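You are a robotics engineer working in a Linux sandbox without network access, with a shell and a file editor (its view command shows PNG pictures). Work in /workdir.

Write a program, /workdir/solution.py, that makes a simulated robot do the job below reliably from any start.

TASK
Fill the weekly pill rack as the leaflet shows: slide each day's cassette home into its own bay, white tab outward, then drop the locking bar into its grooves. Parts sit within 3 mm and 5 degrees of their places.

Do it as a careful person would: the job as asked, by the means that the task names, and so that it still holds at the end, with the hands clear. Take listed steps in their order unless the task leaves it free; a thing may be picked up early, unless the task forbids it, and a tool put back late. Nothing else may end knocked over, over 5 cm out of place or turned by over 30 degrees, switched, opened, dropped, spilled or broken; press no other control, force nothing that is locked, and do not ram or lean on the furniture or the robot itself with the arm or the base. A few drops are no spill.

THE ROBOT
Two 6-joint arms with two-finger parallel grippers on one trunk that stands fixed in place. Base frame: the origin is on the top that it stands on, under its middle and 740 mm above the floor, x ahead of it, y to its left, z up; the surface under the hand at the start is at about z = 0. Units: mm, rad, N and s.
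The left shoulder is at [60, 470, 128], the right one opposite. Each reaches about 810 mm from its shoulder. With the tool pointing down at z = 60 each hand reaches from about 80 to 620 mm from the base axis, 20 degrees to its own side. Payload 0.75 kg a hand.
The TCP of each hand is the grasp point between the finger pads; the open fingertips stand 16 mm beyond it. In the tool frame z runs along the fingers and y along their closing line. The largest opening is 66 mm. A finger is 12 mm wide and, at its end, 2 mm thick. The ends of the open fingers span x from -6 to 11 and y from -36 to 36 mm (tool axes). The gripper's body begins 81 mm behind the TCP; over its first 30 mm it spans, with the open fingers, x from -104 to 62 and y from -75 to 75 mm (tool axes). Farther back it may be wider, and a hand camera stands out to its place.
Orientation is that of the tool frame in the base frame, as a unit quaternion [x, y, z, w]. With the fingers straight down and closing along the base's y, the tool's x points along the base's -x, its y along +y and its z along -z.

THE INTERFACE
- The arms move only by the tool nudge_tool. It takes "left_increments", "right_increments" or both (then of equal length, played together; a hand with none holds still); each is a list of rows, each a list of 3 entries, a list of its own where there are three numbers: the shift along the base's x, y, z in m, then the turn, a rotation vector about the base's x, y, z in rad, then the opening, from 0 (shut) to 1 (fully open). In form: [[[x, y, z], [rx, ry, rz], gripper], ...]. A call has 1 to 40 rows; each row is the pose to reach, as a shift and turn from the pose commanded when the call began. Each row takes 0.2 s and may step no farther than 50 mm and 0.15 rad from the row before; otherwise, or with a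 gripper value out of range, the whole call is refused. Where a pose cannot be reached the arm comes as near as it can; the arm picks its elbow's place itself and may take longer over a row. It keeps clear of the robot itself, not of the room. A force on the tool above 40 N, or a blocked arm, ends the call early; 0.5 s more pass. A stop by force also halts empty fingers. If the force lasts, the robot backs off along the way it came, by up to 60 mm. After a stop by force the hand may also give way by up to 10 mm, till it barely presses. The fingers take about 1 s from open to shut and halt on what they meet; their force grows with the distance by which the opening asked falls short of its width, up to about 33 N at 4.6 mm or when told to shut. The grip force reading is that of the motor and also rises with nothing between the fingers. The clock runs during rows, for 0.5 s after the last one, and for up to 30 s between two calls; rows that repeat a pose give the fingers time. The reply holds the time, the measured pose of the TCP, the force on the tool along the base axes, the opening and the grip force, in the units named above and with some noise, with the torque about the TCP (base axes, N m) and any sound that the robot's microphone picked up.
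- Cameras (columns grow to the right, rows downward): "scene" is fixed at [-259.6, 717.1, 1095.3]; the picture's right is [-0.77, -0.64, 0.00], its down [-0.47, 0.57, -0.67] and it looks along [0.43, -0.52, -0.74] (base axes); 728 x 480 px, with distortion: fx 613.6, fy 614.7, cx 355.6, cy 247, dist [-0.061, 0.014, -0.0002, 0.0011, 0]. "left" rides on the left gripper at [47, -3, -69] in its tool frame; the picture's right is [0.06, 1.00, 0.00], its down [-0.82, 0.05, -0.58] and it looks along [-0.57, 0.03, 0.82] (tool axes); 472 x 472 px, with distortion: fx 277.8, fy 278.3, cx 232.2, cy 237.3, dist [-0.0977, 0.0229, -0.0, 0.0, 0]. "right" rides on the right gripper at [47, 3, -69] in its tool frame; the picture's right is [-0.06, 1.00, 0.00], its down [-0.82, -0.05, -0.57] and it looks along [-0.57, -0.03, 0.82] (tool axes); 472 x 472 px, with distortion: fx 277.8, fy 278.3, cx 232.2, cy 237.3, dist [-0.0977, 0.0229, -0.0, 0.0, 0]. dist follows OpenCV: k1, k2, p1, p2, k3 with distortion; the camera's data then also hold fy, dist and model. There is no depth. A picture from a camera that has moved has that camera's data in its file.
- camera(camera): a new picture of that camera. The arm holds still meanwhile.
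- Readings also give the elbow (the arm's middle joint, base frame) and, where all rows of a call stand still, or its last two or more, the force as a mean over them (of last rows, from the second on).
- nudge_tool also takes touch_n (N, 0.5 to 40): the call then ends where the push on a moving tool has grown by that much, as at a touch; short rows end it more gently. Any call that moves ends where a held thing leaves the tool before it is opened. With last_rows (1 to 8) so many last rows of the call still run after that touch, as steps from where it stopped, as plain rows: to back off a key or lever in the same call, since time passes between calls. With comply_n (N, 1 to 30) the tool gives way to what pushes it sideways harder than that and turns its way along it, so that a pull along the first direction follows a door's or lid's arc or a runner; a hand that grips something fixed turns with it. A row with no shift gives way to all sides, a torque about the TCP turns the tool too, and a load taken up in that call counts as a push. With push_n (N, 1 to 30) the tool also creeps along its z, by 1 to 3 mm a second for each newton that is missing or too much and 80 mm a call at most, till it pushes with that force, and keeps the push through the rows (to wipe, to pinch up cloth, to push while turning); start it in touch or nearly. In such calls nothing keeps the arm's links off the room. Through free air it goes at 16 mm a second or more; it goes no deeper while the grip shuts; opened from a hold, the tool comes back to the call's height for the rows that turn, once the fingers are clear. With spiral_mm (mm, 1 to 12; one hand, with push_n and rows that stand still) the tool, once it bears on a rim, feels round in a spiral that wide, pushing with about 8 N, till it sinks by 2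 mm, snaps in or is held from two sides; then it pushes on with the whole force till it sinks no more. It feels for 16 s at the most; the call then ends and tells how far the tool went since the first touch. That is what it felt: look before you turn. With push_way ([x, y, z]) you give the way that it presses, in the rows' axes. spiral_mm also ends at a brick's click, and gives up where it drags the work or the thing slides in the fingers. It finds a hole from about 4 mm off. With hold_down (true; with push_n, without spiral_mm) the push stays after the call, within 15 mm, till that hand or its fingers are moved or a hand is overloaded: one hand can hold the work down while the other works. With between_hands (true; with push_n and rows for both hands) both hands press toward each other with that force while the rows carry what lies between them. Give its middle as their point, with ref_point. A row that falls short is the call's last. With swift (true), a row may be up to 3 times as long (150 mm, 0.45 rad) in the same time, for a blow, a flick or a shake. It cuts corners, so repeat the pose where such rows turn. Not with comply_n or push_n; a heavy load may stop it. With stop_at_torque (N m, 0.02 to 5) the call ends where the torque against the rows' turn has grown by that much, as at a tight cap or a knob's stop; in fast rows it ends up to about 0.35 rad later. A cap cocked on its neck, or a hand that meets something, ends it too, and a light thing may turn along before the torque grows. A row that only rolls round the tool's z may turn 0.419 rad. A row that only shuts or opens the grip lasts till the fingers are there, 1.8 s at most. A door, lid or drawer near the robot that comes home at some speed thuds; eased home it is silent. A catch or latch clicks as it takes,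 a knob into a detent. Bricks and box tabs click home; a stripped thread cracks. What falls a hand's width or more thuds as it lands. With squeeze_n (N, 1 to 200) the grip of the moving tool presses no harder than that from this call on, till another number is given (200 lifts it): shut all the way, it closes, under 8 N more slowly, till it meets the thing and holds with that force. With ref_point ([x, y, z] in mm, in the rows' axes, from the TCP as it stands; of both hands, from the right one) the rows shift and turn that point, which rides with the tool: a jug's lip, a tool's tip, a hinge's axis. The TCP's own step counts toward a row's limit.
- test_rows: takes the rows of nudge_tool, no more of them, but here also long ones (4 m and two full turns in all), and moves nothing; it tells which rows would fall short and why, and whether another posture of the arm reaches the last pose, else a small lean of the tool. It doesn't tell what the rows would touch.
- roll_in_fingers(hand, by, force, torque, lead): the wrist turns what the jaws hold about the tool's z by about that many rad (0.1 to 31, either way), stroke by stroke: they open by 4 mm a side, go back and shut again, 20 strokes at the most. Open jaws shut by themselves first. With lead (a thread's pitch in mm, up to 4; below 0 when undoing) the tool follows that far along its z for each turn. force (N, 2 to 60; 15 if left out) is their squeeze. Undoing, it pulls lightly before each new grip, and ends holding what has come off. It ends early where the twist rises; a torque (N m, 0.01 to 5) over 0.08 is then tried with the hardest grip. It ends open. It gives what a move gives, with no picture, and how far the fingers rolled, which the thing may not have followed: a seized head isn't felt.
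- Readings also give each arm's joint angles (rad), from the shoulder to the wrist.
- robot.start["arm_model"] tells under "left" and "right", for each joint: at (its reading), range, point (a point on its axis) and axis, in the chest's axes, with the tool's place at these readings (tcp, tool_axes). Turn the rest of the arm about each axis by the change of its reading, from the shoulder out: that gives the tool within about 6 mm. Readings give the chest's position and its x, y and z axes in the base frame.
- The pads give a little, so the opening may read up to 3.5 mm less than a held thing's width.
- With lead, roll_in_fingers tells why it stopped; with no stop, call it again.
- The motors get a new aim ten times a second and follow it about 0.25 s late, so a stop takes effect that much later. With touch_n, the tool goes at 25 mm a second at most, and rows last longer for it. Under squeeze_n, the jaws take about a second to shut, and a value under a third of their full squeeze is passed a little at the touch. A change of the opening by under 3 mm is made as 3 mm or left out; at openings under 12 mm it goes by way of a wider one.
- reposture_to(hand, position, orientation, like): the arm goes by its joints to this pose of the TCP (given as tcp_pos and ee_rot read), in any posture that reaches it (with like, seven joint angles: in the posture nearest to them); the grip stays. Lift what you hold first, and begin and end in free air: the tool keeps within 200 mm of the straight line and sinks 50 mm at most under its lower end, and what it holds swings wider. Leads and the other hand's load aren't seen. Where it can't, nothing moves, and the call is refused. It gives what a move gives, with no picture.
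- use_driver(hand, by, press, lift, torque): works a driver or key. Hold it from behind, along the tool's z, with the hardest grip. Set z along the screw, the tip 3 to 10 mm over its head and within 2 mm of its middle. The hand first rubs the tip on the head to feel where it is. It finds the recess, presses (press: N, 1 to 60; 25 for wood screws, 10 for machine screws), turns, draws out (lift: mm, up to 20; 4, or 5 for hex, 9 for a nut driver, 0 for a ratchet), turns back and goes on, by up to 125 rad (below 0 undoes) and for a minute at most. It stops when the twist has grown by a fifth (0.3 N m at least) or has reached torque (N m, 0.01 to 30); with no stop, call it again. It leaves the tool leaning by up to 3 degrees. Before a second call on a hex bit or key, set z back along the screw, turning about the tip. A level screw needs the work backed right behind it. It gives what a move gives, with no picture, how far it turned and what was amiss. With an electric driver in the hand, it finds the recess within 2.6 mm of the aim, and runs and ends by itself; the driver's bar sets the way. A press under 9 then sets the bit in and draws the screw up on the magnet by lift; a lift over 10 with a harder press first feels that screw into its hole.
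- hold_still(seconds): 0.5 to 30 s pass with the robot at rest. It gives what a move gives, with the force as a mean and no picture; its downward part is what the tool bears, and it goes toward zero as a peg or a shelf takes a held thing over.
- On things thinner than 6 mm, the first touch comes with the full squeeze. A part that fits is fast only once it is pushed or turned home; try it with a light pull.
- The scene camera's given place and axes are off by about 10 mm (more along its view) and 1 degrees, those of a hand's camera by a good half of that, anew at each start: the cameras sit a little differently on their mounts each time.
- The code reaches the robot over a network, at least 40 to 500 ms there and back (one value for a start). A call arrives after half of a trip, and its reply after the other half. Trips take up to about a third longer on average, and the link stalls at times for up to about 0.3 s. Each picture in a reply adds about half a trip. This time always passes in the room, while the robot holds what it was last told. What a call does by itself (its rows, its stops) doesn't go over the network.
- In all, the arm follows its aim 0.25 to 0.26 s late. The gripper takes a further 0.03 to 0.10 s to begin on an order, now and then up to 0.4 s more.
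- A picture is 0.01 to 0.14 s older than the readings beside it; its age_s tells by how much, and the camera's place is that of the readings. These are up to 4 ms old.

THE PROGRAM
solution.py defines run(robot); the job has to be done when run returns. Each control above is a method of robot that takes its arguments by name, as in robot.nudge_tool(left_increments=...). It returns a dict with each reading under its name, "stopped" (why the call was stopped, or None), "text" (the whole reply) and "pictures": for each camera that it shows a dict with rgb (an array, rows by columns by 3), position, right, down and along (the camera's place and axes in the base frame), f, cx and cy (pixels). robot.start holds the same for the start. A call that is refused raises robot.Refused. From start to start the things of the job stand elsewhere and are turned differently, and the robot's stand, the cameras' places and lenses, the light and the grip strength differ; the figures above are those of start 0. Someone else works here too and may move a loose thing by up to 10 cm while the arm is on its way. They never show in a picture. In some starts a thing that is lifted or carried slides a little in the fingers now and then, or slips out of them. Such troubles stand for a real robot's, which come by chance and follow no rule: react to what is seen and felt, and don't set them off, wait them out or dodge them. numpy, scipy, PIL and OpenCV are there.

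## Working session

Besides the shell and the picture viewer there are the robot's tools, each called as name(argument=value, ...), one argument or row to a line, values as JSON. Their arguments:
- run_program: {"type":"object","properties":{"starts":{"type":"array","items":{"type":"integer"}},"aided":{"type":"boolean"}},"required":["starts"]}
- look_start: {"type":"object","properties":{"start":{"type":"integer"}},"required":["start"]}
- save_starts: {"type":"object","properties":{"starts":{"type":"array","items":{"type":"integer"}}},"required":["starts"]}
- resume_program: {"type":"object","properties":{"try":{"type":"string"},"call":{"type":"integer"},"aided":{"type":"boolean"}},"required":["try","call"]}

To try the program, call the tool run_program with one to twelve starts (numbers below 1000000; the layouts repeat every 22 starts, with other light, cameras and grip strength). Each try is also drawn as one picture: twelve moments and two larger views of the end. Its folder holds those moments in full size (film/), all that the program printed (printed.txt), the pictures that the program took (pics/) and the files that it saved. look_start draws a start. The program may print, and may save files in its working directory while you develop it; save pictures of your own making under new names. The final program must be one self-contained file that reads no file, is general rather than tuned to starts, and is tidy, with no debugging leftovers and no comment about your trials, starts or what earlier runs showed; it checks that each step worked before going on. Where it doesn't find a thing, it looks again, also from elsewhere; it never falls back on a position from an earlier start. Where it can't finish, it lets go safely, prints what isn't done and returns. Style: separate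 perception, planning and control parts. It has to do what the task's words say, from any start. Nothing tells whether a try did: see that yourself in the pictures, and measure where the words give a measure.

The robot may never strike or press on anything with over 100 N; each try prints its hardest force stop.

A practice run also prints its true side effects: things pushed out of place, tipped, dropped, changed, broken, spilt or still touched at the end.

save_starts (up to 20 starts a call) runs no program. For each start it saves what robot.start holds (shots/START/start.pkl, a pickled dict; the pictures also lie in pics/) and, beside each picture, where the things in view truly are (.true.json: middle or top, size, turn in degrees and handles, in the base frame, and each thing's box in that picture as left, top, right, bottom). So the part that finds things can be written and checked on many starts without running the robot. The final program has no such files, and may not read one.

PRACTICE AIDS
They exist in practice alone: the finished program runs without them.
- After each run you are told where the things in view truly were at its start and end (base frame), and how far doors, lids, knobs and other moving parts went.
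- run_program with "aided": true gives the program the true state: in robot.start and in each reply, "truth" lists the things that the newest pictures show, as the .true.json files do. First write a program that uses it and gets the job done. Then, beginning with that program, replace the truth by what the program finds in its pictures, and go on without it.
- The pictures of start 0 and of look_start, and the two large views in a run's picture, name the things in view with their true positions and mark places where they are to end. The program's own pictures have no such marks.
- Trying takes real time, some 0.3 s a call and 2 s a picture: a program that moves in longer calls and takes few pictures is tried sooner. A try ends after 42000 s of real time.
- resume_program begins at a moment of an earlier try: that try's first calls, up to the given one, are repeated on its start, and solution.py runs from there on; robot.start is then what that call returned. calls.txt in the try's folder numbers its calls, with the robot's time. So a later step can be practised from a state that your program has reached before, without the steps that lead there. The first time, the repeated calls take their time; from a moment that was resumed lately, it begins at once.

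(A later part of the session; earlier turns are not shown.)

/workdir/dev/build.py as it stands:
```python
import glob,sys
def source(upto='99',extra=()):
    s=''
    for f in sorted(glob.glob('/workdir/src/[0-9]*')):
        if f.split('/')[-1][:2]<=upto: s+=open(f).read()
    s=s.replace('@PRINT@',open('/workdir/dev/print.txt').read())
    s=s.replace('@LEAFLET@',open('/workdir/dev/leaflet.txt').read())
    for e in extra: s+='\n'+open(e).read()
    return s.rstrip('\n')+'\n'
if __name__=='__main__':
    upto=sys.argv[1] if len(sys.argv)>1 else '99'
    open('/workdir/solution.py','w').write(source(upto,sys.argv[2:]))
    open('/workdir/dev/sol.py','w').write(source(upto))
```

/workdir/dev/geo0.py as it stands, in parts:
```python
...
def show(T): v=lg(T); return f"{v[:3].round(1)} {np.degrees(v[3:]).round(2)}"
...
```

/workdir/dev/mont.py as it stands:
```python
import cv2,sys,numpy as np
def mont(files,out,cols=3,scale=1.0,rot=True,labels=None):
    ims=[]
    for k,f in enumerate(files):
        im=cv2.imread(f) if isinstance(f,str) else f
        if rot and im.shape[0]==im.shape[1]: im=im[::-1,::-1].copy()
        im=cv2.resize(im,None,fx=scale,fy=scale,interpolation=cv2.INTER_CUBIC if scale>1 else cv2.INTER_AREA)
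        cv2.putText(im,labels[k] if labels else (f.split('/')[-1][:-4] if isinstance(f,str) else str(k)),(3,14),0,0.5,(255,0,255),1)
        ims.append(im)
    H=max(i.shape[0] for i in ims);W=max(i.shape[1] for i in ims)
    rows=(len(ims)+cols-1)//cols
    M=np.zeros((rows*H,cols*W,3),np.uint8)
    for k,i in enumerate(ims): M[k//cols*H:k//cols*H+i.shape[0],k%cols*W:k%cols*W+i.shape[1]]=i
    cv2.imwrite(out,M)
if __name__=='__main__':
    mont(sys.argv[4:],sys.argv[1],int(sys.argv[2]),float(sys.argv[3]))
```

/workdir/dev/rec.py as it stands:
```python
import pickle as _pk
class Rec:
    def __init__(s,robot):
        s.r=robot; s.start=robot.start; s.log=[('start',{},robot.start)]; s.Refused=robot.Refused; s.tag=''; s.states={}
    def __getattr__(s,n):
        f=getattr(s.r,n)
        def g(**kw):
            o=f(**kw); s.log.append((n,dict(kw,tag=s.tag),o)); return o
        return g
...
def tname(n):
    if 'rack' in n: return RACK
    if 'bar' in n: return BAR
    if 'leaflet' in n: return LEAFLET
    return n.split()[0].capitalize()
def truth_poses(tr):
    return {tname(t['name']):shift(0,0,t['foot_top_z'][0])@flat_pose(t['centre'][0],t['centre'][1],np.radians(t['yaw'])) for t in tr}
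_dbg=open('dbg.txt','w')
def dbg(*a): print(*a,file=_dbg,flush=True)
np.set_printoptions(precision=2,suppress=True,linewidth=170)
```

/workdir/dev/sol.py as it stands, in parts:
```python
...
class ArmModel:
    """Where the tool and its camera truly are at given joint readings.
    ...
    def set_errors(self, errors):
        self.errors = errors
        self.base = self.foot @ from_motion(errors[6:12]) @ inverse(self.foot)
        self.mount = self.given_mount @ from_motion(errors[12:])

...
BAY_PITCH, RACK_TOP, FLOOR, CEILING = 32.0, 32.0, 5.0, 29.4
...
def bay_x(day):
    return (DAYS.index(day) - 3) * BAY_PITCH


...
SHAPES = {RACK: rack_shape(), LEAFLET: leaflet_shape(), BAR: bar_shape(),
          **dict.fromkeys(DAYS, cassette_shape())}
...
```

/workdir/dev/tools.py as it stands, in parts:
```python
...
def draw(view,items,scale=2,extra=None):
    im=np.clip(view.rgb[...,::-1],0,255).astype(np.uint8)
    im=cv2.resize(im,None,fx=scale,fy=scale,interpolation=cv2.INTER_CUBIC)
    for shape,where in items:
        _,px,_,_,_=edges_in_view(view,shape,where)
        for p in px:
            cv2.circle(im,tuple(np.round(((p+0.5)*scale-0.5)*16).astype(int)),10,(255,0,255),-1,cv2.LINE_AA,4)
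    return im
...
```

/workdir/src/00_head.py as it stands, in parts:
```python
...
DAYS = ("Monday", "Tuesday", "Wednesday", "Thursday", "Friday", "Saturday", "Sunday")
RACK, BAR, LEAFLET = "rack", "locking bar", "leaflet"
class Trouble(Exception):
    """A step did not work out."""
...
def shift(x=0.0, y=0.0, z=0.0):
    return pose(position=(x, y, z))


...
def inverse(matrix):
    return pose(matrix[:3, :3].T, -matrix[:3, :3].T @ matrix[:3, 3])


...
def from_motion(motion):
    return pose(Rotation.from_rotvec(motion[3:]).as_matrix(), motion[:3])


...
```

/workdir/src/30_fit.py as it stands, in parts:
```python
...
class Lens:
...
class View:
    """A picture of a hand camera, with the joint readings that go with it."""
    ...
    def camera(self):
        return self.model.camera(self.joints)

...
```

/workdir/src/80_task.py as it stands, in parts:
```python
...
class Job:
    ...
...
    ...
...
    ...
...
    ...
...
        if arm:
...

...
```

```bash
ROBOT_BOXES = np.array([box((-80, 50), (-50, 50), (0, 70)), box((-200, 30), (-30, 30), (70, 700)),
                        box((-100, 120), (410, 530), (0, 170)),
                        box((-100, 120), (-530, -410), (0, 170))])
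HAND_POINTS = np.concatenate([box_points(box((-104, 62), (-75, 75), (-140, -81)), 25),
                              box_points(box((28, 78), (-24, 24), (-100, -56)), 17),
                              box_points(box((-50, 50), (-45, 45), (-260, -140)), 35)])
TRAVEL_HEIGHT = 40.0  # of the fingertips, or of the underside of what they hold
HOVER = 42.0  # above a grasp, for the last look
LANE = box((-150, 150), (-205, MOUTH), (0, 50))  # in the rack's frame, to be kept free


def hand_points(opening):
    """Points on the gripper, in the tool frame."""
    fingers = [(x, side * (opening / 2 + y), FINGERTIP[2] - h)
               for h in (0, 6, 13, 21, 30, 40, 52, 66, 82) for side in (-1, 1)
               for x in np.linspace(-1 - 0.37 * h, 10 + 0.25 * h, 4)
               for y in np.linspace(0, 2 + 0.47 * h, 3)]
    return np.r_[fingers, HAND_POINTS]


def swing(model, start, end, part):
    """A pose on the way from one tool pose to another, going round the shoulder."""
    first, last = model.joints(start), model.joints(end)
    tool = model.tool(first + part * (last - first))
    foot = apply(model.base, model.built.shoulder)[:2]
    radii = [np.linalg.norm(p[:2, 3] - foot) for p in (start, end, tool)]
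    tool[:2, 3] = foot + (tool[:2, 3] - foot) * np.interp(part, (0, 1), radii[:2]) / radii[2]
    tool[2, 3] = np.interp(part, (0, 1), (start[2, 3], end[2, 3]))
    return tool


@dataclass
class Grasp:
    tool: np.ndarray  # in the thing's frame, as the fingers close
    held: np.ndarray  # the same once the pads have squared the thing up
    fits: bool  # whether the thing can be put into the rack with it
    cost: float


def grasps_of(name):
    """The ways to take a thing, the plainest first."""
    spots = [(0, 0, SIGN_LOW - 2)] if name == BAR else [(0, -19, 5), (0, 2, 5)]
    grasps = []
    for (k, spot), about, pitch, roll in itertools.product(
            enumerate(spots), (0, 1), (0, 0.2, -0.2, 0.45, -0.45), (0, 0.14, -0.14, 0.26, -0.26)):
        held = tool_pose(spot, np.pi / 2 + about * np.pi, pitch)
        rolled = shift(0, 0, 14 * abs(roll)) @ shift(*spot) @ turn(1, roll) @ pose(held[:3, :3])
        fits = k == 0 and not about and not roll and abs(pitch) < 0.3
        grasps.append(Grasp(rolled @ shift(*-FINGERTIP), held @ shift(*-FINGERTIP), fits,
                            2 * abs(pitch) + 8 * abs(roll) + 0.1 * about + 0.05 * k))
    return sorted(grasps, key=lambda grasp: grasp.cost)


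def width_of(name):
    return 2 * (SIGN_HALF if name == BAR else CASSETTE_HALF)


def lead_side(day):
    """The side of the nose's corner that enters first; the tail swings to the same side."""
    return (1, -1, 1, -1, 1, 1, -1)[DAYS.index(day)]


def at_bay(day, depth, aside=0.0, height=0.0, yaw=0.0, dip=0.02):
    """A cassette's pose in the rack's frame, by the middle of its nose's lower edge."""
    side = lead_side(day)
    return (shift(bay_x(day) + side * aside, MOUTH + depth, FLOOR + height)
            @ turn(2, side * yaw) @ turn(0, -dip) @ shift(0, -NOSE))


def at_grooves(height, across=0.0, lean=0.0):
    """The bar's pose in the rack's frame, by its lower front edge; it leans to the front."""
    return shift(0, GROOVE - 5 + across, POST_TOP + height) @ turn(0, lean) @ shift(0, 5)


ENTRY_YAW, BAR_LEAN = 0.17, 0.2


def fitting_poses(name):
    """The poses in the rack's frame through which a held thing is put in."""
    if name == BAR:
        return [at_grooves(20, 4, BAR_LEAN), at_grooves(FLOOR - POST_TOP)]
    return [at_bay(name, -12, -1, 30, ENTRY_YAW), at_bay(name, -12, -1, 1, ENTRY_YAW),
            at_bay(name, -6, -2, 0, ENTRY_YAW), at_bay(name, 6, 2, 0, ENTRY_YAW), at_bay(name, 30)]


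class Planner:
    def __init__(self, world):
        self.world, self.models = world, world.models
        self.grasps = {name: grasps_of(name) for name in (BAR, *DAYS)}

    def reaches(self, hand, tool, spare=1.0):
        model = self.models[hand]
        joints, limits = model.joints(tool), model.built.limits
        if joints is None or joints[4] < 0.3:
            return False
        straightness = joints[2] + model.errors[2] - model.built.kink
        return (straightness > 0.15 + 0.2 * spare and (joints > limits[:, 0] + 0.06 * spare).all()
                and (joints < limits[:, 1] - 0.06 * spare).all())

    def gaps(self, points, ignore=()):
        """The distance of points from each thing."""
        gaps = {"robot": box_distance(points[:, None], ROBOT_BOXES).min()}
        for name, where in self.world.poses.items():
            if name not in ignore:
                local, boxes = apply(inverse(where), points), SHAPES[name].boxes
                rough = box_distance(local, np.array([boxes[:, 0].min(0), boxes[:, 1].max(0)]))
                near = local[rough < 60]
                gaps[name] = box_distance(near[:, None], boxes).min() if len(near) else 60.0
        return gaps

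    def clearance(self, points, ignore=()):
        return min(self.gaps(points, ignore).values())

    def _raised(self, hand, tool, points, height, back):
        """The tool lifted till its lowest point has the height, and drawn in till it reaches."""
        tool = shift(-back, 0, max(0, height - apply(tool, points)[:, 2].min())) @ tool
        inward = self.models[hand].built.shoulder[:2] - tool[:2, 3]
        steps = (shift(*k * inward / np.linalg.norm(inward)) @ tool for k in range(0, 160, 8))
        return next((step for step in steps if self.reaches(hand, step, 0.3)), None)

    def route(self, hand, start, end, points, ignore=()):
        """Tool poses to swing through: up, across clear of everything, and down."""
        model = self.models[hand]
        for back, height in itertools.product((0, 70, 140), (TRAVEL_HEIGHT, 58, 90, 140, 200)):
            vias = [self._raised(hand, p, points, height, b) for p, b in
                    ((start, 0), (start, back), (end, back), (end, 0))]
            if any(via is None for via in vias):
                continue
            way = [swing(model, a, b, part) for a, b in zip(vias, vias[1:])
                   for part in np.linspace(0, 1, 2 + int(separation(a, b) @ (1 / 12, 10)))]
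            ends = min(self.clearance(apply(p, points), ignore) for p in (start, end))
            if all(model.joints(p) is not None
                   and self.clearance(apply(p, points), ignore) > min(6, ends - 1) for p in way):
                return vias + [end]
        raise Trouble(f"no free way for the {hand} hand")

    def viewpoints(self, hand, spot, distance, heading=None):
        """Tool poses from which the camera sees a spot between the fingers, the plainest first."""
        model = self.models[hand]
        bearing = np.arctan2(*(spot - model.built.shoulder)[1::-1])
        middle = bearing if heading is None else heading
        in_tool = apply(model.mount, distance * np.array([0, -0.05, 1]))
        points = hand_points(FULL_OPENING)
        ways = itertools.product((0, 0.4, -0.4, 0.8, -0.8, 1.3, -1.3), (-0.25, 0, 0.25, 0.5, -0.45))
        for aside, pitch in sorted(ways, key=lambda way: abs(way[0]) + 1.5 * abs(way[1] + 0.1)):
            tool = tool_pose(spot, middle + aside, pitch) @ shift(*-in_tool)
            placed = apply(tool, points)
            if (self.reaches(hand, tool) and placed[:, 2].min() > TRAVEL_HEIGHT
                    and self.clearance(placed) > 15 and self._keeps_off_leaflet(placed)):
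                yield tool

    def _keeps_off_leaflet(self, points):
        """Until the leaflet is found, the hands stay near the robot or above its height."""
        unknown = box((440, 2000), (-2000, 2000), (0, LEAFLET_TOP + 20))
        return LEAFLET in self.world.poses or box_distance(points, unknown).min() > 0

    def opening_for(self, hand, name, tool, spare=1.0):
        """The opening with which a hand can come down on a grasp, or None."""
        above = shift(z=HOVER) @ tool
        if self.reaches(hand, tool, spare) and self.reaches(hand, above, 0.7 * spare):
            for extra in (20, 14, 9):
                opening = min(width_of(name) + extra, FULL_OPENING)
                points = hand_points(opening)
                if all(self.clearance(apply(p, points), [name]) > 2 + 2 * spare
                       for p in (tool, above)):
                    return opening
        return None

    def lane_gaps(self, name, grasp):
        """The room that each thing leaves for putting one in with a grasp."""
        points = np.r_[apply(grasp.held, hand_points(width_of(name) + 12)), SHAPES[name].skin]
        rack = self.world.poses[RACK]
        return self.gaps(np.concatenate([apply(rack @ p, points) for p in fitting_poses(name)]),
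                         [name, RACK])

    def fitting_ways(self, name):
        """The hands and grasps that reach for putting a thing in."""
        rack = self.world.poses[RACK]
        return [(hand, grasp) for grasp in self.grasps[name] if grasp.fits for hand in HANDS
                if all(self.reaches(hand, rack @ p @ grasp.held) for p in fitting_poses(name))]

    def picks(self, name, where, ways=None, spare=1.0):
        """The hands and grasps that can take a thing at a pose."""
        for hand, grasp in ways or ((h, g) for g in self.grasps[name] for h in HANDS):
            if self.opening_for(hand, name, where @ grasp.tool, spare):
                yield hand, grasp

    def free_places(self, name, near):
        """Poses on the table with room around them and out of the rack's lane, nearest first."""
        spots = np.stack(np.meshgrid(np.arange(140, 521, 20), np.arange(-440, 441, 20)), -1)
        spots = np.c_[spots.reshape(-1, 2), np.full(spots.size // 2, 11)]
        spine = np.linspace(-1, 1, 9)[:, None] * (BAR_HALF * X if name == BAR else NOSE * Y)
        obstacles = [(where, SHAPES[other].boxes) for other, where in self.world.poses.items()
                     if other != name] + [(np.eye(4), ROBOT_BOXES)]
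        if name != BAR or any(day in self.world.poses for day in DAYS):
            obstacles.append((self.world.poses[RACK], grown([LANE], -15)))
        places = []
        for yaw in yaw_of(self.world.poses[RACK]) + np.radians(np.arange(-150, 181, 30)):
            points = spots[:, None] + apply(turn(2, yaw), spine)
            room = np.min([box_distance(apply(inverse(where), points)[:, :, None], boxes).min((1, 2))
                           for where, boxes in obstacles], axis=0)
            turned = np.arccos(np.cos(yaw - yaw_of(near)))
            costs = np.linalg.norm(spots - near[:3, 3], axis=1) + 30 * turned
            costs += 8 * np.maximum(60 - room, 0)
            places += [(cost, *spot[:2], yaw) for cost, spot in zip(costs[room > 32], spots[room > 32])]
        return (flat_pose(*place[1:]) for place in sorted(places))

    def relocation(self, name):
        """A hand, a grasp and a free place from which the thing can then be put in."""
        where = self.world.poses[name]
        picks = list(itertools.islice(self.picks(name, where), 12))
        onward = self.fitting_ways(name)
        onward = [way for way in onward if way[1] is onward[0][1]]
        for place in self.free_places(name, where) if picks else ():
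            if not onward or any(self.picks(name, place, onward, spare=1.8)):
                for hand, grasp in picks:
                    if grasp.cost < picks[0][1].cost + 0.5 and self.opening_for(
                            hand, name, place @ grasp.held, spare=1.3):
                        return hand, grasp, place
        raise Trouble(f"no way to move the {name}")

    def push_pose(self, x, start, end, height):
        """A hand, and its tool's pose about the pushing edge, for a stroke along the rack's y."""
        rack, points = self.world.poses[RACK], hand_points(0)
        ways = [tool_pose((0, 0, 0), np.pi / 2, pitch) @ shift(1, 0, -FINGERTIP[2])
                for pitch in (0.3, 0.2)]
        ways += [tool_pose((0, 0, 0), -np.pi / 2, pitch) @ shift(-9, 0, -FINGERTIP[2])
                 for pitch in (-0.12, -0.03)]
        for way, hand in itertools.product(ways, HANDS):
            tools = [rack @ shift(x, y, z) @ way
                     for y, z in ((start, height + 35), (start, height), (end, height))]
            if all(self.reaches(hand, tool, 0.7) and
                   self.clearance(apply(tool, points), [RACK]) > 3 for tool in tools):
                return hand, way
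        raise Trouble("no way to push")


E
python - <<'E'
s=open('/workdir/src/70_control.py').read()
a=s.index('    def straight(')
s=s[:a]+'''    def straight(self, *targets, step=12.0, **options):
        """Go along straight lines, by about `step` mm a row."""
        path, start = [], self.tool
        for target in targets:
            count = int(np.ceil(max(*separation(start, target) / (step, step / 250), 2)))
            path += [blend(start, target, part) for part in eased(count)]
            start = target
        return self.follow(path, **options)

    def swing_through(self, vias):
        path, start = [], self.tool
        for via in vias:
            length, angle = separation(start, via)
            if length > 0.5 or angle > 0.005:
                turned = np.abs(self.model.joints(via) - self.model.joints(start)).max()
                count = int(np.ceil(max(length / 28, angle / 0.1, turned / 0.1, 2)))
                path += [swing(self.model, start, via, part) for part in eased(count)]
                start = via
        return not path or self.follow(path)

    def settle(self, target, point, tolerance, tries=5):
        """Correct until a point of the tool is where the target pose has it."""
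        for _ in range(tries):
            miss = np.linalg.norm(apply(self.tool, point) - apply(target, point), axis=-1).max()
            if miss < tolerance or not self.straight(target):
                break
        return miss

    def grip(self, opening, **options):
        self.opening = opening
        return self._send([self.aim] * 3, **options)


'''
s=s.replace('''            gap = np.linalg.norm(to_motion(inverse(poses[-1]) @ target).reshape(2, 3), axis=1)
            count = int(np.ceil(max(*gap / (49, 0.148), 1)))''','''            count = int(np.ceil(max(*separation(poses[-1], target) / ROW_LIMITS, 1)))''').replace("np.array([36.0, 0.115])  # the longest step and turn that a row is given","np.array([49.0, 0.148])  # the longest step and turn that a row is given").replace('"""Play aims, given as joint angles, as rows;','"""Play tool poses as rows;')
open('/workdir/src/70_control.py','w').write(s)
E
cat > src/80_task.py <<'E'
# ======================================================================================
# Task
# ======================================================================================

SQUEEZE = {**dict.fromkeys(DAYS, 22), BAR: 30}
SURVEY = {"right": [(470, -120), (270, -130), (400, -380), (150, -230), (330, -540), (130, -60)],
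          "left": [(330, 0), (470, 190), (250, 210), (480, 360), (130, 130), (280, 400)]}


class Job:
    def __init__(self, robot):
        self.robot = robot
        models = {hand: ArmModel(robot.start, hand) for hand in HANDS}
        self.arms = {hand: Arm(robot, hand, models[hand]) for hand in HANDS}
        self.lenses = {hand: Lens(robot.start["pictures"][hand]) for hand in HANDS}
        self.world = Map(models)
        self.watcher, self.planner = Watcher(self.world), Planner(self.world)
        self.depths = {}  # how far along its bay each cassette is that has been slid in
        self.bar_seated = False

    # ---- moving and looking ----

    def body(self, arm):
        """Points on a hand and on what it holds, in the tool frame."""
        if arm.held:
            return np.r_[hand_points(arm.width), apply(arm.in_hand, SHAPES[arm.held].skin)]
        return hand_points(max(arm.width, arm.opening))

    def check(self, arm, done):
        if arm.held and arm.width < width_of(arm.held) - 8:
            name = arm.held
            self.let_go(arm, FULL_OPENING / 2)
            self.watcher.hints[name] = [self.world.poses.pop(name)[:2, 3]]
            raise Trouble(f"the {name} slipped out of the fingers")
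        if not done:
            raise Trouble(f"the {arm.hand} arm was stopped")

    def rest_pose(self, arm):
        return tool_pose(arm.model.built.shoulder + (230, 0, 60), 0)

    def park(self, arm):
        if np.linalg.norm((arm.tool - self.rest_pose(arm))[:3, 3]) > 40:
            self.check(arm, arm.swing_through(
                self.planner.route(arm.hand, arm.tool, self.rest_pose(arm), self.body(arm))))

    def go(self, arm, target):
        """Travel to a pose, with the other arm out of the way."""
        for other in self.arms.values():
            if other is not arm:
                self.park(other)
        self.check(arm, arm.swing_through(
            self.planner.route(arm.hand, arm.tool, target, self.body(arm))))

    def take_view(self, arm):
        picture = self.robot.camera(camera=arm.hand)["pictures"][arm.hand]
        return View(arm.hand, self.lenses[arm.hand], arm.model, picture, arm.width)

    def look(self, arm):
        """Take a picture and update the map, and the pose of what the hand holds."""
        seen = self.watcher.see(self.take_view(arm), arm.held, arm.in_hand)
        if arm.held:
            in_hand = self.watcher.in_hand(arm.held, arm.in_hand)
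            if in_hand is None:
                raise Trouble(f"the {arm.held} has turned in the fingers")
            arm.in_hand = in_hand
        return seen

    def look_at(self, spot, distance, hands=HANDS, heading=None, choice=0):
        """Look at a spot with the nearer hand that can; None if neither can."""
        spot = np.r_[spot, 10][:3]
        for hand in sorted(hands, key=lambda hand: np.linalg.norm(
                self.arms[hand].model.built.shoulder - spot)):
            arm = self.arms[hand]
            tools = list(itertools.islice(self.planner.viewpoints(hand, spot, distance, heading),
                                          choice + 1))
            if tools and not arm.held:
                self.go(arm, tools[-1])
                if arm.opening < FULL_OPENING:
                    arm.grip(FULL_OPENING)
                return self.look(arm)
        return None

    def calibrate_cameras(self):
        """Each camera's mount follows from where it sees its own fingers."""
        for arm in self.arms.values():
            for opening in (30, 48, FULL_OPENING):
                arm.grip(opening)
                self.world.begin_view(self.take_view(arm))
                fit = fit_fingers(self.world.view)
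                if fit.matched > 0.7:
                    self.world.add_fingers(fit)

    def missing(self):
        return [name for name in self.watcher.loose if name not in self.world.poses]

    def follow_hints(self, choice):
        for name in self.missing():
            for spot in self.watcher.hints.pop(name, [])[::-1][:3]:
                for distance in (260, 380):
                    if name not in self.world.poses:
                        self.look_at(spot, distance, choice=choice)

    def find_everything(self):
        """Look where missing things were glimpsed, then all over, each time from elsewhere."""
        for round_ in range(3):
            if LEAFLET in self.world.poses:
                self.follow_hints(3 * round_)
            for hand, spots in SURVEY.items():
                for spot in spots:
                    if self.missing():
                        self.look_at(spot, 400 - 50 * round_, [hand], choice=3 * round_)
            self.follow_hints(3 * round_ + 1)
        if self.missing():
            raise Trouble("not found: " + ", ".join(self.missing()))

    # ---- taking and laying down ----

    def pick(self, name, hand, grasp):
        arm, poses = self.arms[hand], self.world.poses
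        expected = poses[name]
        self.go(arm, shift(z=HOVER) @ expected @ grasp.tool)
        if arm.opening < FULL_OPENING:
            arm.grip(FULL_OPENING)
        self.world.loosen(name, 2, 0.02)
        if name not in self.look(arm):
            self.world.forget(name)
            self.watcher.hints[name] = [expected[:2, 3]]
            raise Trouble(f"the {name} is not where it was")
        opening = self.planner.opening_for(hand, name, poses[name] @ grasp.tool, spare=0.3)
        if separation(expected, poses[name]) @ (1, 100) > 25 or not opening:
            raise Trouble(f"the {name} has to be approached anew")
        arm.grip(opening)
        target = poses[name] @ grasp.tool
        self.check(arm, arm.straight(shift(z=HOVER - 12) @ target, shift(z=2) @ target))
        arm.settle(target, FINGERTIP, 1.5, tries=3)
        arm.grip(0, squeeze_n=SQUEEZE[name])
        if abs(arm.width - width_of(name) + 1) > 4:
            arm.grip(opening)
            self.world.loosen(name, 5, 0.1)
            raise Trouble(f"the fingers did not close on the {name}")
        # The pads centre the thing and square it up; the rest stays as it lay.
        offset = to_motion(inverse(poses[name] @ grasp.tool) @ arm.tool) * (1, 0, 1, 0, 1, 0)
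        arm.held, arm.in_hand = name, inverse(grasp.held @ from_motion(offset))
        arm.taken_from = poses.pop(name)
        self.watcher.loose.remove(name)
        self.check(arm, arm.straight(shift(z=HOVER - 6) @ arm.tool))

    def let_go(self, arm, opening):
        """Open the fingers; what they held is then a loose thing again."""
        name, where = arm.held, arm.tool @ arm.in_hand
        arm.held = None
        arm.grip(opening)
        self.watcher.loose.append(name)
        self.world.put(name, flat_pose(*where[:2, 3], yaw_of(where)), ON_TABLE / 100)

    def holding_at(self, arm, where):
        """The tool pose that brings the held thing to a pose."""
        return where @ inverse(arm.in_hand)

    def lay_down(self, arm, place):
        name = arm.held
        self.go(arm, self.holding_at(arm, shift(z=TRAVEL_HEIGHT - 4) @ place))
        self.look(arm)
        target = self.holding_at(arm, place)
        if self.planner.clearance(apply(target, self.body(arm))) < 2:
            raise Trouble(f"the place for the {name} is not free any more")
        self.check(arm, arm.straight(shift(z=6) @ target, shift(z=-0.5) @ target))
        self.let_go(arm, width_of(name) + 12)
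        self.check(arm, arm.straight(shift(z=HOVER) @ arm.tool))
        arm.grip(FULL_OPENING)
        self.look(arm)

    def relocate(self, name):
        hand, grasp, place = self.planner.relocation(name)
        self.pick(name, hand, grasp)
        self.lay_down(self.arms[hand], place)

    def fetch(self, name):
        """Take a thing so that it can be put in; None if something had to be moved first."""
        ways = self.planner.fitting_ways(name)
        if not ways:
            raise Trouble(f"the place for the {name} is out of reach")
        gaps = self.planner.lane_gaps(name, ways[0][1])
        for other in (*DAYS, BAR):
            if gaps.get(other, 60) < 8:
                return self.relocate(other)
        for hand, grasp in self.planner.picks(name, self.world.poses[name], ways):
            self.pick(name, hand, grasp)
            return self.arms[hand]
        return self.relocate(name)

    # ---- putting in ----

    def in_rack(self, arm):
        """The held thing's pose in the rack's frame, by the newest picture."""
        tool = self.world.camera() @ inverse(arm.model.mount)
        return inverse(self.world.poses[RACK]) @ tool @ arm.in_hand

    def rack_target(self, arm, where):
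        return self.holding_at(arm, self.world.poses[RACK] @ where)

    def look_at_rack(self, arm, nudged=0.0):
        self.world.loosen(RACK, 0.3 + nudged, 0.002 + nudged / 150)
        if RACK not in self.look(arm):
            raise Trouble("the rack is not where it was")

    def line_up(self, arm, where, point, tolerance):
        """Bring a point of the held thing to where a pose in the rack's frame has it."""
        for _ in range(5):
            arm.settle(self.rack_target(arm, where), apply(arm.in_hand, point), 0.8 * tolerance)
            self.check(arm, True)
            self.look_at_rack(arm)
            miss = np.linalg.norm(apply(self.in_rack(arm), point) - apply(where, point), axis=-1)
            if miss.max() < tolerance:
                return

    def slide_in(self, arm, day):
        """One corner of the nose goes in first and is laid against its wall, then the other."""
        def bay(*place):
            return self.rack_target(arm, at_bay(day, *place))

        self.go(arm, bay(-12, -1, 34, ENTRY_YAW))
        self.look_at_rack(arm)
        self.check(arm, arm.straight(bay(-12, -1, 4, ENTRY_YAW)))
        for _ in range(4):
            self.line_up(arm, at_bay(day, -7, -2, 1.5, ENTRY_YAW), NOSE * Y, 1.5)
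            self.check(arm, arm.straight(bay(0.5, -2, -0.3, ENTRY_YAW), bay(1.5, 2.5, -0.3, ENTRY_YAW),
                                         bay(8, 2, -0.3, 0.8 * ENTRY_YAW), step=3, learn=False))
            self.look_at_rack(arm, nudged=3)
            if apply(self.in_rack(arm), NOSE * Y)[1] > MOUTH + 3:
                break
            self.check(arm, arm.straight(bay(-8, 0, 2, ENTRY_YAW)))
        else:
            raise Trouble(f"the {day} cassette does not enter its bay")
        self.check(arm, arm.straight(bay(14, 0, 0, 0.03), bay(30, 0, 0, 0, 0.005), step=5, learn=False))
        depth = (inverse(self.world.poses[RACK]) @ arm.tool @ arm.in_hand)[1, 3]
        self.let_go(arm, width_of(day) + 10)
        self.watcher.loose.remove(day)
        self.world.forget(day)
        self.depths[day] = depth
        self.check(arm, arm.straight(shift(z=HOVER) @ arm.tool))
        arm.grip(FULL_OPENING)
        self.look_at_rack(arm, nudged=3)
        self.measure_depth(day, [depth])

    def measure_depth(self, day, likely):
        where = self.watcher.in_bay(day, likely)
        if where is None:
            where = self.watcher.in_bay(day, np.arange(MOUTH - NOSE, HOME + 3, 5))
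        if where is None:
            raise Trouble(f"the {day} cassette does not show in its bay")
        self.depths[day] = where[1, 3]

    def push_home(self, day):
        x = bay_x(day) * 0.98
        start, end = self.depths[day] + TAB_END - 7, HOME + TAB_END + 1.5
        height = FLOOR + (2.5 if start > APRON_EDGE else 4)
        hand, way = self.planner.push_pose(x, start, end, height)
        arm = self.arms[hand]

        def tip(y, z):
            return self.world.poses[RACK] @ shift(x, y, z) @ way

        self.go(arm, tip(start, height + 35))
        arm.grip(0, squeeze_n=8)
        self.check(arm, arm.straight(tip(start, height + 2)))
        arm.settle(tip(start, height), FINGERTIP, 1.2, tries=3)
        self.check(arm, arm.straight(tip(end, height), step=8, learn=False))
        self.check(arm, arm.straight(tip(end - 25, height + 3), tip(end - 45, height + 35)))
        arm.grip(FULL_OPENING)
        self.look_at_rack(arm, nudged=3)
        self.measure_depth(day, [HOME, HOME - 5])

    def advance(self, day):
        if day in self.depths:
            return self.push_home(day)
        arm = self.fetch(day)
        if arm:
            self.slide_in(arm, day)

    def is_home(self, day):
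        return self.depths.get(day, -100) > HOME - 1.2
E
cat > dev/hook.py <<'E'
def _wrap(cls,n,show=None):
    f=getattr(cls,n)
    def g(self,*a,**k):
        d=' '.join(x if isinstance(x,str) else getattr(x,'hand','') for x in a)
        r=self.robot; old=r.tag; r.tag=n+' '+d; dbg('>',n,d,'call',len(r.log)-1)
        try: return f(self,*a,**k)
        except Trouble as e:
            if not hasattr(e,'told'): e.told=1; dbg('!! Trouble',e,'call',len(r.log)-1)
            raise
        finally: r.tag=old
    setattr(cls,n,g)
for _n in 'pick lay_down slide_in push_home seat_bar shift_rack recover stand_up'.split():
    if hasattr(Job,_n): _wrap(Job,_n)
_look=Job.look
def _l(self,arm):
    r=self.robot; before=set(self.world.poses); ih=arm.in_hand
    try: seen=_look(self,arm)
    finally: r.states[len(r.log)-1]=({h:m.errors for h,m in self.world.models.items()},dict(self.world.poses),self.world.jitter,arm.held,arm.in_hand,dict(self.depths))
    s='  look#%d %s %s'%(len(r.log)-1,arm.hand[0],','.join(n[:3] for n in seen))
    if before-set(self.world.poses): s+=' LOST '+str(before-set(self.world.poses))
    if arm.held:
        s+=' slid '+str((to_motion(inverse(ih)@arm.in_hand)*[1,1,1,1e3,1e3,1e3]).round(1))
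        if RACK in seen and not r.tag.startswith('lay'):
            w=self.in_rack(arm)
            if arm.held in DAYS: s+=' nose '+str((to_motion(w@shift(0,NOSE))*[1,1,1,1e3,1e3,1e3]-[bay_x(arm.held),MOUTH,FLOOR,0,0,0]).round(1))
            else: s+=' bar '+str((to_motion(w)*[1,1,1,1e3,1e3,1e3]-[0,GROOVE,POST_TOP,0,0,0]).round(1))
    dbg(s); return seen
Job.look=_l
_md=Job.measure_depth
def _m(self,day,*a):
    r=_md(self,day,*a); dbg('  depth',day,round(self.depths.get(day,-999),1),'rack',self.world.poses[RACK][:2,3].round(1),round(np.degrees(yaw_of(self.world.poses[RACK])),1)); return r
Job.measure_depth=_m
_run0=run
def run(robot):
    robot=Rec(robot)
    try: _run0(robot)
    finally: robot.save()
E
python - <<'E'
s=open('/workdir/dev/rec.py').read()
s=s.replace("s.tag=''\n","s.tag=''; s.states={}\n").replace("    def save(s): _pk.dump(s.log,open('log.pkl','wb'))","    def save(s): _pk.dump(s.log,open('log.pkl','wb')); _pk.dump(s.states,open('states.pkl','wb'))")
open('/workdir/dev/rec.py','w').write(s)
E
cat > dev/e6.py <<'E'
def run(robot):
    job=Job(robot); job.calibrate_cameras(); job.find_everything()
    for day in DAYS[:3]:
        for k in range(6):
            if not job.is_home(day): job.advance(day)
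E
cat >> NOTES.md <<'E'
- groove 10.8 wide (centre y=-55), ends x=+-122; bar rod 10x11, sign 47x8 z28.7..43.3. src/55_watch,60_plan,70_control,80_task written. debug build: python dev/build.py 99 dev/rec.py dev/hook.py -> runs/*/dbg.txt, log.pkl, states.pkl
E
python dev/build.py 80 dev/rec.py dev/e6.py dev/hook.py; python -c "import sys; sys.path.insert(0,'dev'); import sol"
```

```text
(no output)
```

run_program(
  starts=[1],
  aided=true,
)

```text
start 1: the program crashed; ended at 36 s after 23 calls; force stops 0; side effects: none; picture: runs/008_start1/film.png
truly, at the start (base frame, mm): weekly pill rack middle [255.0, -124.0, 16.0], turned -96.0 degrees; monday pill cassette middle [444.0, -27.0, 11.0], turned 132.0 degrees; tuesday pill cassette middle [185.0, 275.0, 11.0], turned -53.0 degrees; wednesday pill cassette middle [173.0, -328.0, 11.0], turned -177.0 degrees; thursday pill cassette middle [309.0, 44.0, 11.0], turned 88.0 degrees; friday pill cassette middle [288.0, -345.0, 11.0], turned -90.0 degrees; saturday pill cassette middle [340.0, 134.0, 11.0], turned -145.0 degrees; sunday pill cassette middle [456.0, -282.0, 11.0], turned -175.0 degrees; locking bar middle [446.0, 155.0, 22.0], turned -102.0 degrees; leaflet middle [624.0, -116.0, 133.0], turned -92.0 degrees
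truly, at the end (base frame, mm): weekly pill rack middle [255.0, -124.0, 16.0], turned -96.0 degrees; monday pill cassette middle [474.0, 36.0, 11.0], turned 132.0 degrees; tuesday pill cassette middle [185.0, 275.0, 11.0], turned -53.0 degrees; wednesday pill cassette middle [173.0, -328.0, 11.0], turned -177.0 degrees; thursday pill cassette middle [309.0, 44.0, 11.0], turned 88.0 degrees; friday pill cassette middle [288.0, -345.0, 11.0], turned -90.0 degrees; saturday pill cassette middle [340.0, 134.0, 11.0], turned -145.0 degrees; sunday pill cassette middle [456.0, -282.0, 11.0], turned -175.0 degrees; locking bar middle [446.0, 155.0, 22.0], turned -102.0 degrees; leaflet middle [624.0, -116.0, 133.0], turned -92.0 degrees
Traceback (most recent call last):
  File "solution.py", line 1836, in run
    try: _run0(robot)
         ~~~~~^^^^^^^
  File "solution.py", line 1799, in run
    if not job.is_home(day): job.advance(day)
                             ~~~~~~~~~~~^^^^^
  File "solution.py", line 1767, in advance
    arm = self.fetch(day)
  File "solution.py", line 1680, in fetch
    return self.relocate(name)
           ~~~~~~~~~~~~~^^^^^^
  File "solution.py", line 1665, in relocate
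    self.pick(name, hand, grasp)
    ~~~~~~~~~^^^^^^^^^^^^^^^^^^^
  File "solution.py", line 1806, in g
    try: return f(self,*a,**k)
                ~^^^^^^^^^^^^^
  File "solution.py", line 1621, in pick
    raise Trouble(f"the {name} has to be approached anew")
<run_path>.Trouble: the Monday has to be approached anew
```

```bash
cd /workdir && cat runs/008_start1/dbg.txt; cat >> src/80_task.py <<'E'

    # ---- the whole job ----

    def recover(self):
        """After a step has failed: hands up and empty."""
        for arm in self.arms.values():
            if arm.held:
                self.lay_down(arm, arm.taken_from)

    def persist(self, step, finished, tries):
        """Repeat a step, whatever goes wrong in it, until its aim is met."""
        for _ in range(tries):
            if finished():
                return
            try:
                self.recover()
                self.find_everything()
                step()
            except Trouble as trouble:
                print(f"Trying again: {trouble}.")
        if not finished():
            raise Trouble("too many tries")
E
cat > dev/e6.py <<'E'
def run(robot):
    job=Job(robot); job.calibrate_cameras()
    for day in DAYS[:3]:
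        job.persist(lambda: job.advance(day), lambda: job.is_home(day), 7)
E
python dev/build.py 80 dev/rec.py dev/e6.py dev/hook.py
```

```text
  look#15 r Mon,lea,Sun,loc,rac
  look#17 r Fri,Thu,Sat,loc,rac,Mon,Wed,Sun
  look#19 r Fri,lea,Sun,Wed,rac
  look#21 r Tue,Fri,Wed,rac
> pick Monday right  call 21
  look#23 r Mon
!! Trouble the Monday has to be approached anew call 23
```

run_program(
  starts=[1],
  aided=true,
)

```text
start 1: the program crashed; ended at 86 s after 55 calls; force stops 0; side effects: none; picture: runs/009_start1/film.png
truly, at the start (base frame, mm): weekly pill rack middle [255.0, -124.0, 16.0], turned -96.0 degrees; monday pill cassette middle [444.0, -27.0, 11.0], turned 132.0 degrees; tuesday pill cassette middle [185.0, 275.0, 11.0], turned -53.0 degrees; wednesday pill cassette middle [173.0, -328.0, 11.0], turned -177.0 degrees; thursday pill cassette middle [309.0, 44.0, 11.0], turned 88.0 degrees; friday pill cassette middle [288.0, -345.0, 11.0], turned -90.0 degrees; saturday pill cassette middle [340.0, 134.0, 11.0], turned -145.0 degrees; sunday pill cassette middle [456.0, -282.0, 11.0], turned -175.0 degrees; locking bar middle [446.0, 155.0, 22.0], turned -102.0 degrees; leaflet middle [624.0, -116.0, 133.0], turned -92.0 degrees
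truly, at the end (base frame, mm): weekly pill rack middle [255.0, -124.0, 16.0], turned -96.0 degrees; monday pill cassette middle [444.0, -27.0, 11.0], turned 132.0 degrees; tuesday pill cassette middle [185.0, 275.0, 11.0], turned -53.0 degrees; wednesday pill cassette middle [173.0, -328.0, 11.0], turned -177.0 degrees; thursday pill cassette middle [309.0, 44.0, 11.0], turned 88.0 degrees; friday pill cassette middle [288.0, -345.0, 11.0], turned -90.0 degrees; saturday pill cassette middle [340.0, 134.0, 11.0], turned -145.0 degrees; sunday pill cassette middle [456.0, -282.0, 11.0], turned -175.0 degrees; locking bar middle [446.0, 155.0, 22.0], turned -102.0 degrees; leaflet middle [624.0, -116.0, 133.0], turned -92.0 degrees
Trying again: the Monday is not where it was.
Trying again: the Monday is not where it was.
Trying again: the Monday is not where it was.
Trying again: the Monday is not where it was.
Trying again: the Monday is not where it was.
Trying again: the Monday is not where it was.
Trying again: the Monday is not where it was.
Traceback (most recent call last):
  File "solution.py", line 1857, in run
    try: _run0(robot)
         ~~~~~^^^^^^^
  File "solution.py", line 1820, in run
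    job.persist(lambda: job.advance(day), lambda: job.is_home(day), 7)
    ~~~~~~~~~~~^^^^^^^^^^^^^^^^^^^^^^^^^^^^^^^^^^^^^^^^^^^^^^^^^^^^^^^
  File "solution.py", line 1794, in persist
    raise Trouble("too many tries")
<run_path>.Trouble: too many tries
```

```bash
cd /workdir/dev && cat > show.py <<'E'
# usage: show.py run scale call call ...
from tools import *
import glob
d=glob.glob('/workdir/runs/'+sys.argv[1]+'*')[0]
L=pickle.load(open(d+'/log.pkl','rb')); S=pickle.load(open(d+'/states.pkl','rb')); st=L[0][2]
ims=[];lab=[]
for c in map(int,sys.argv[3:]):
    h=L[c][1]['camera']; w=[o[h+'_grip_width'] for _,_,o in L[:c] if h+'_grip_width' in o][-1]
    E,P,jit,held,ih,depths=S[c]; m=ArmModel(st,h); m.set_errors(E[h])
    v=View(h,Lens(st['pictures'][h]),m,L[c][2]['pictures'][h],w); C=inverse(v.camera@from_motion(jit))
    items=[(SHAPES[n],C@p) for n,p in P.items()]
    if held: items.append((SHAPES[held],inverse(m.mount)@ih))
    if RACK in P: items+=[(SHAPES[n],C@P[RACK]@shift(bay_x(n),y,FLOOR)) for n,y in depths.items()]
    ims.append(draw(v,items)); lab.append(str(c))
mont(ims,'/workdir/v/a.png',min(len(ims),4),float(sys.argv[2])/2,labels=lab)
E
cat > replay.py <<'E'
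# offline replay of a logged run with the current sources; stops at call `upto`; returns the Job
from tools import *
import glob
class Stop(Exception): pass
class Fake:
    class Refused(Exception): pass
    def __init__(s,L,upto): s.L=L; s.i=0; s.start=L[0][2]; s.upto=upto
    def __getattr__(s,n):
        def g(**kw):
            if s.i>=s.upto or s.i+1>=len(s.L) or s.L[s.i+1][0]!=n: raise Stop(s.i)
            s.i+=1; return s.L[s.i][2]
        return g
def load(run):
    d=glob.glob('/workdir/runs/'+run+'*')[0]
    return pickle.load(open(d+'/log.pkl','rb')),pickle.load(open(d+'/states.pkl','rb'))
def at(run,c,prev=None):
    """view of call c with the map of the look before it"""
    L,S=load(run); st=L[0][2]
    h=L[c][1]['camera']; w=[o[h+'_grip_width'] for _,_,o in L[:c] if h+'_grip_width' in o][-1]
    E,P,jit,held,ih,depths=S[prev or max(k for k in S if k<c)]; m=ArmModel(st,h); m.set_errors(E[h])
    return View(h,Lens(st['pictures'][h]),m,L[c][2]['pictures'][h],w),P,ih
E
head -12 ../runs/009_start1/dbg.txt; python show.py 009 0.9 15 17 23 25
```

```text
> recover  call 12
  look#15 r Mon,Sun,rac,lea
  look#17 r Wed,Thu,Fri,Mon,Sun,loc,Sat,rac
  look#19 r Wed,Fri,lea,rac,Sun
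  look#21 r Wed,Tue,rac,Fri
> pick Monday right  call 21
  look#23 r 
!! Trouble the Monday is not where it was call 23
> recover  call 23
  look#25 r Thu,loc,rac
  look#27 r Thu,loc,lea,Mon,rac,Sun
> pick Monday right  call 27
```

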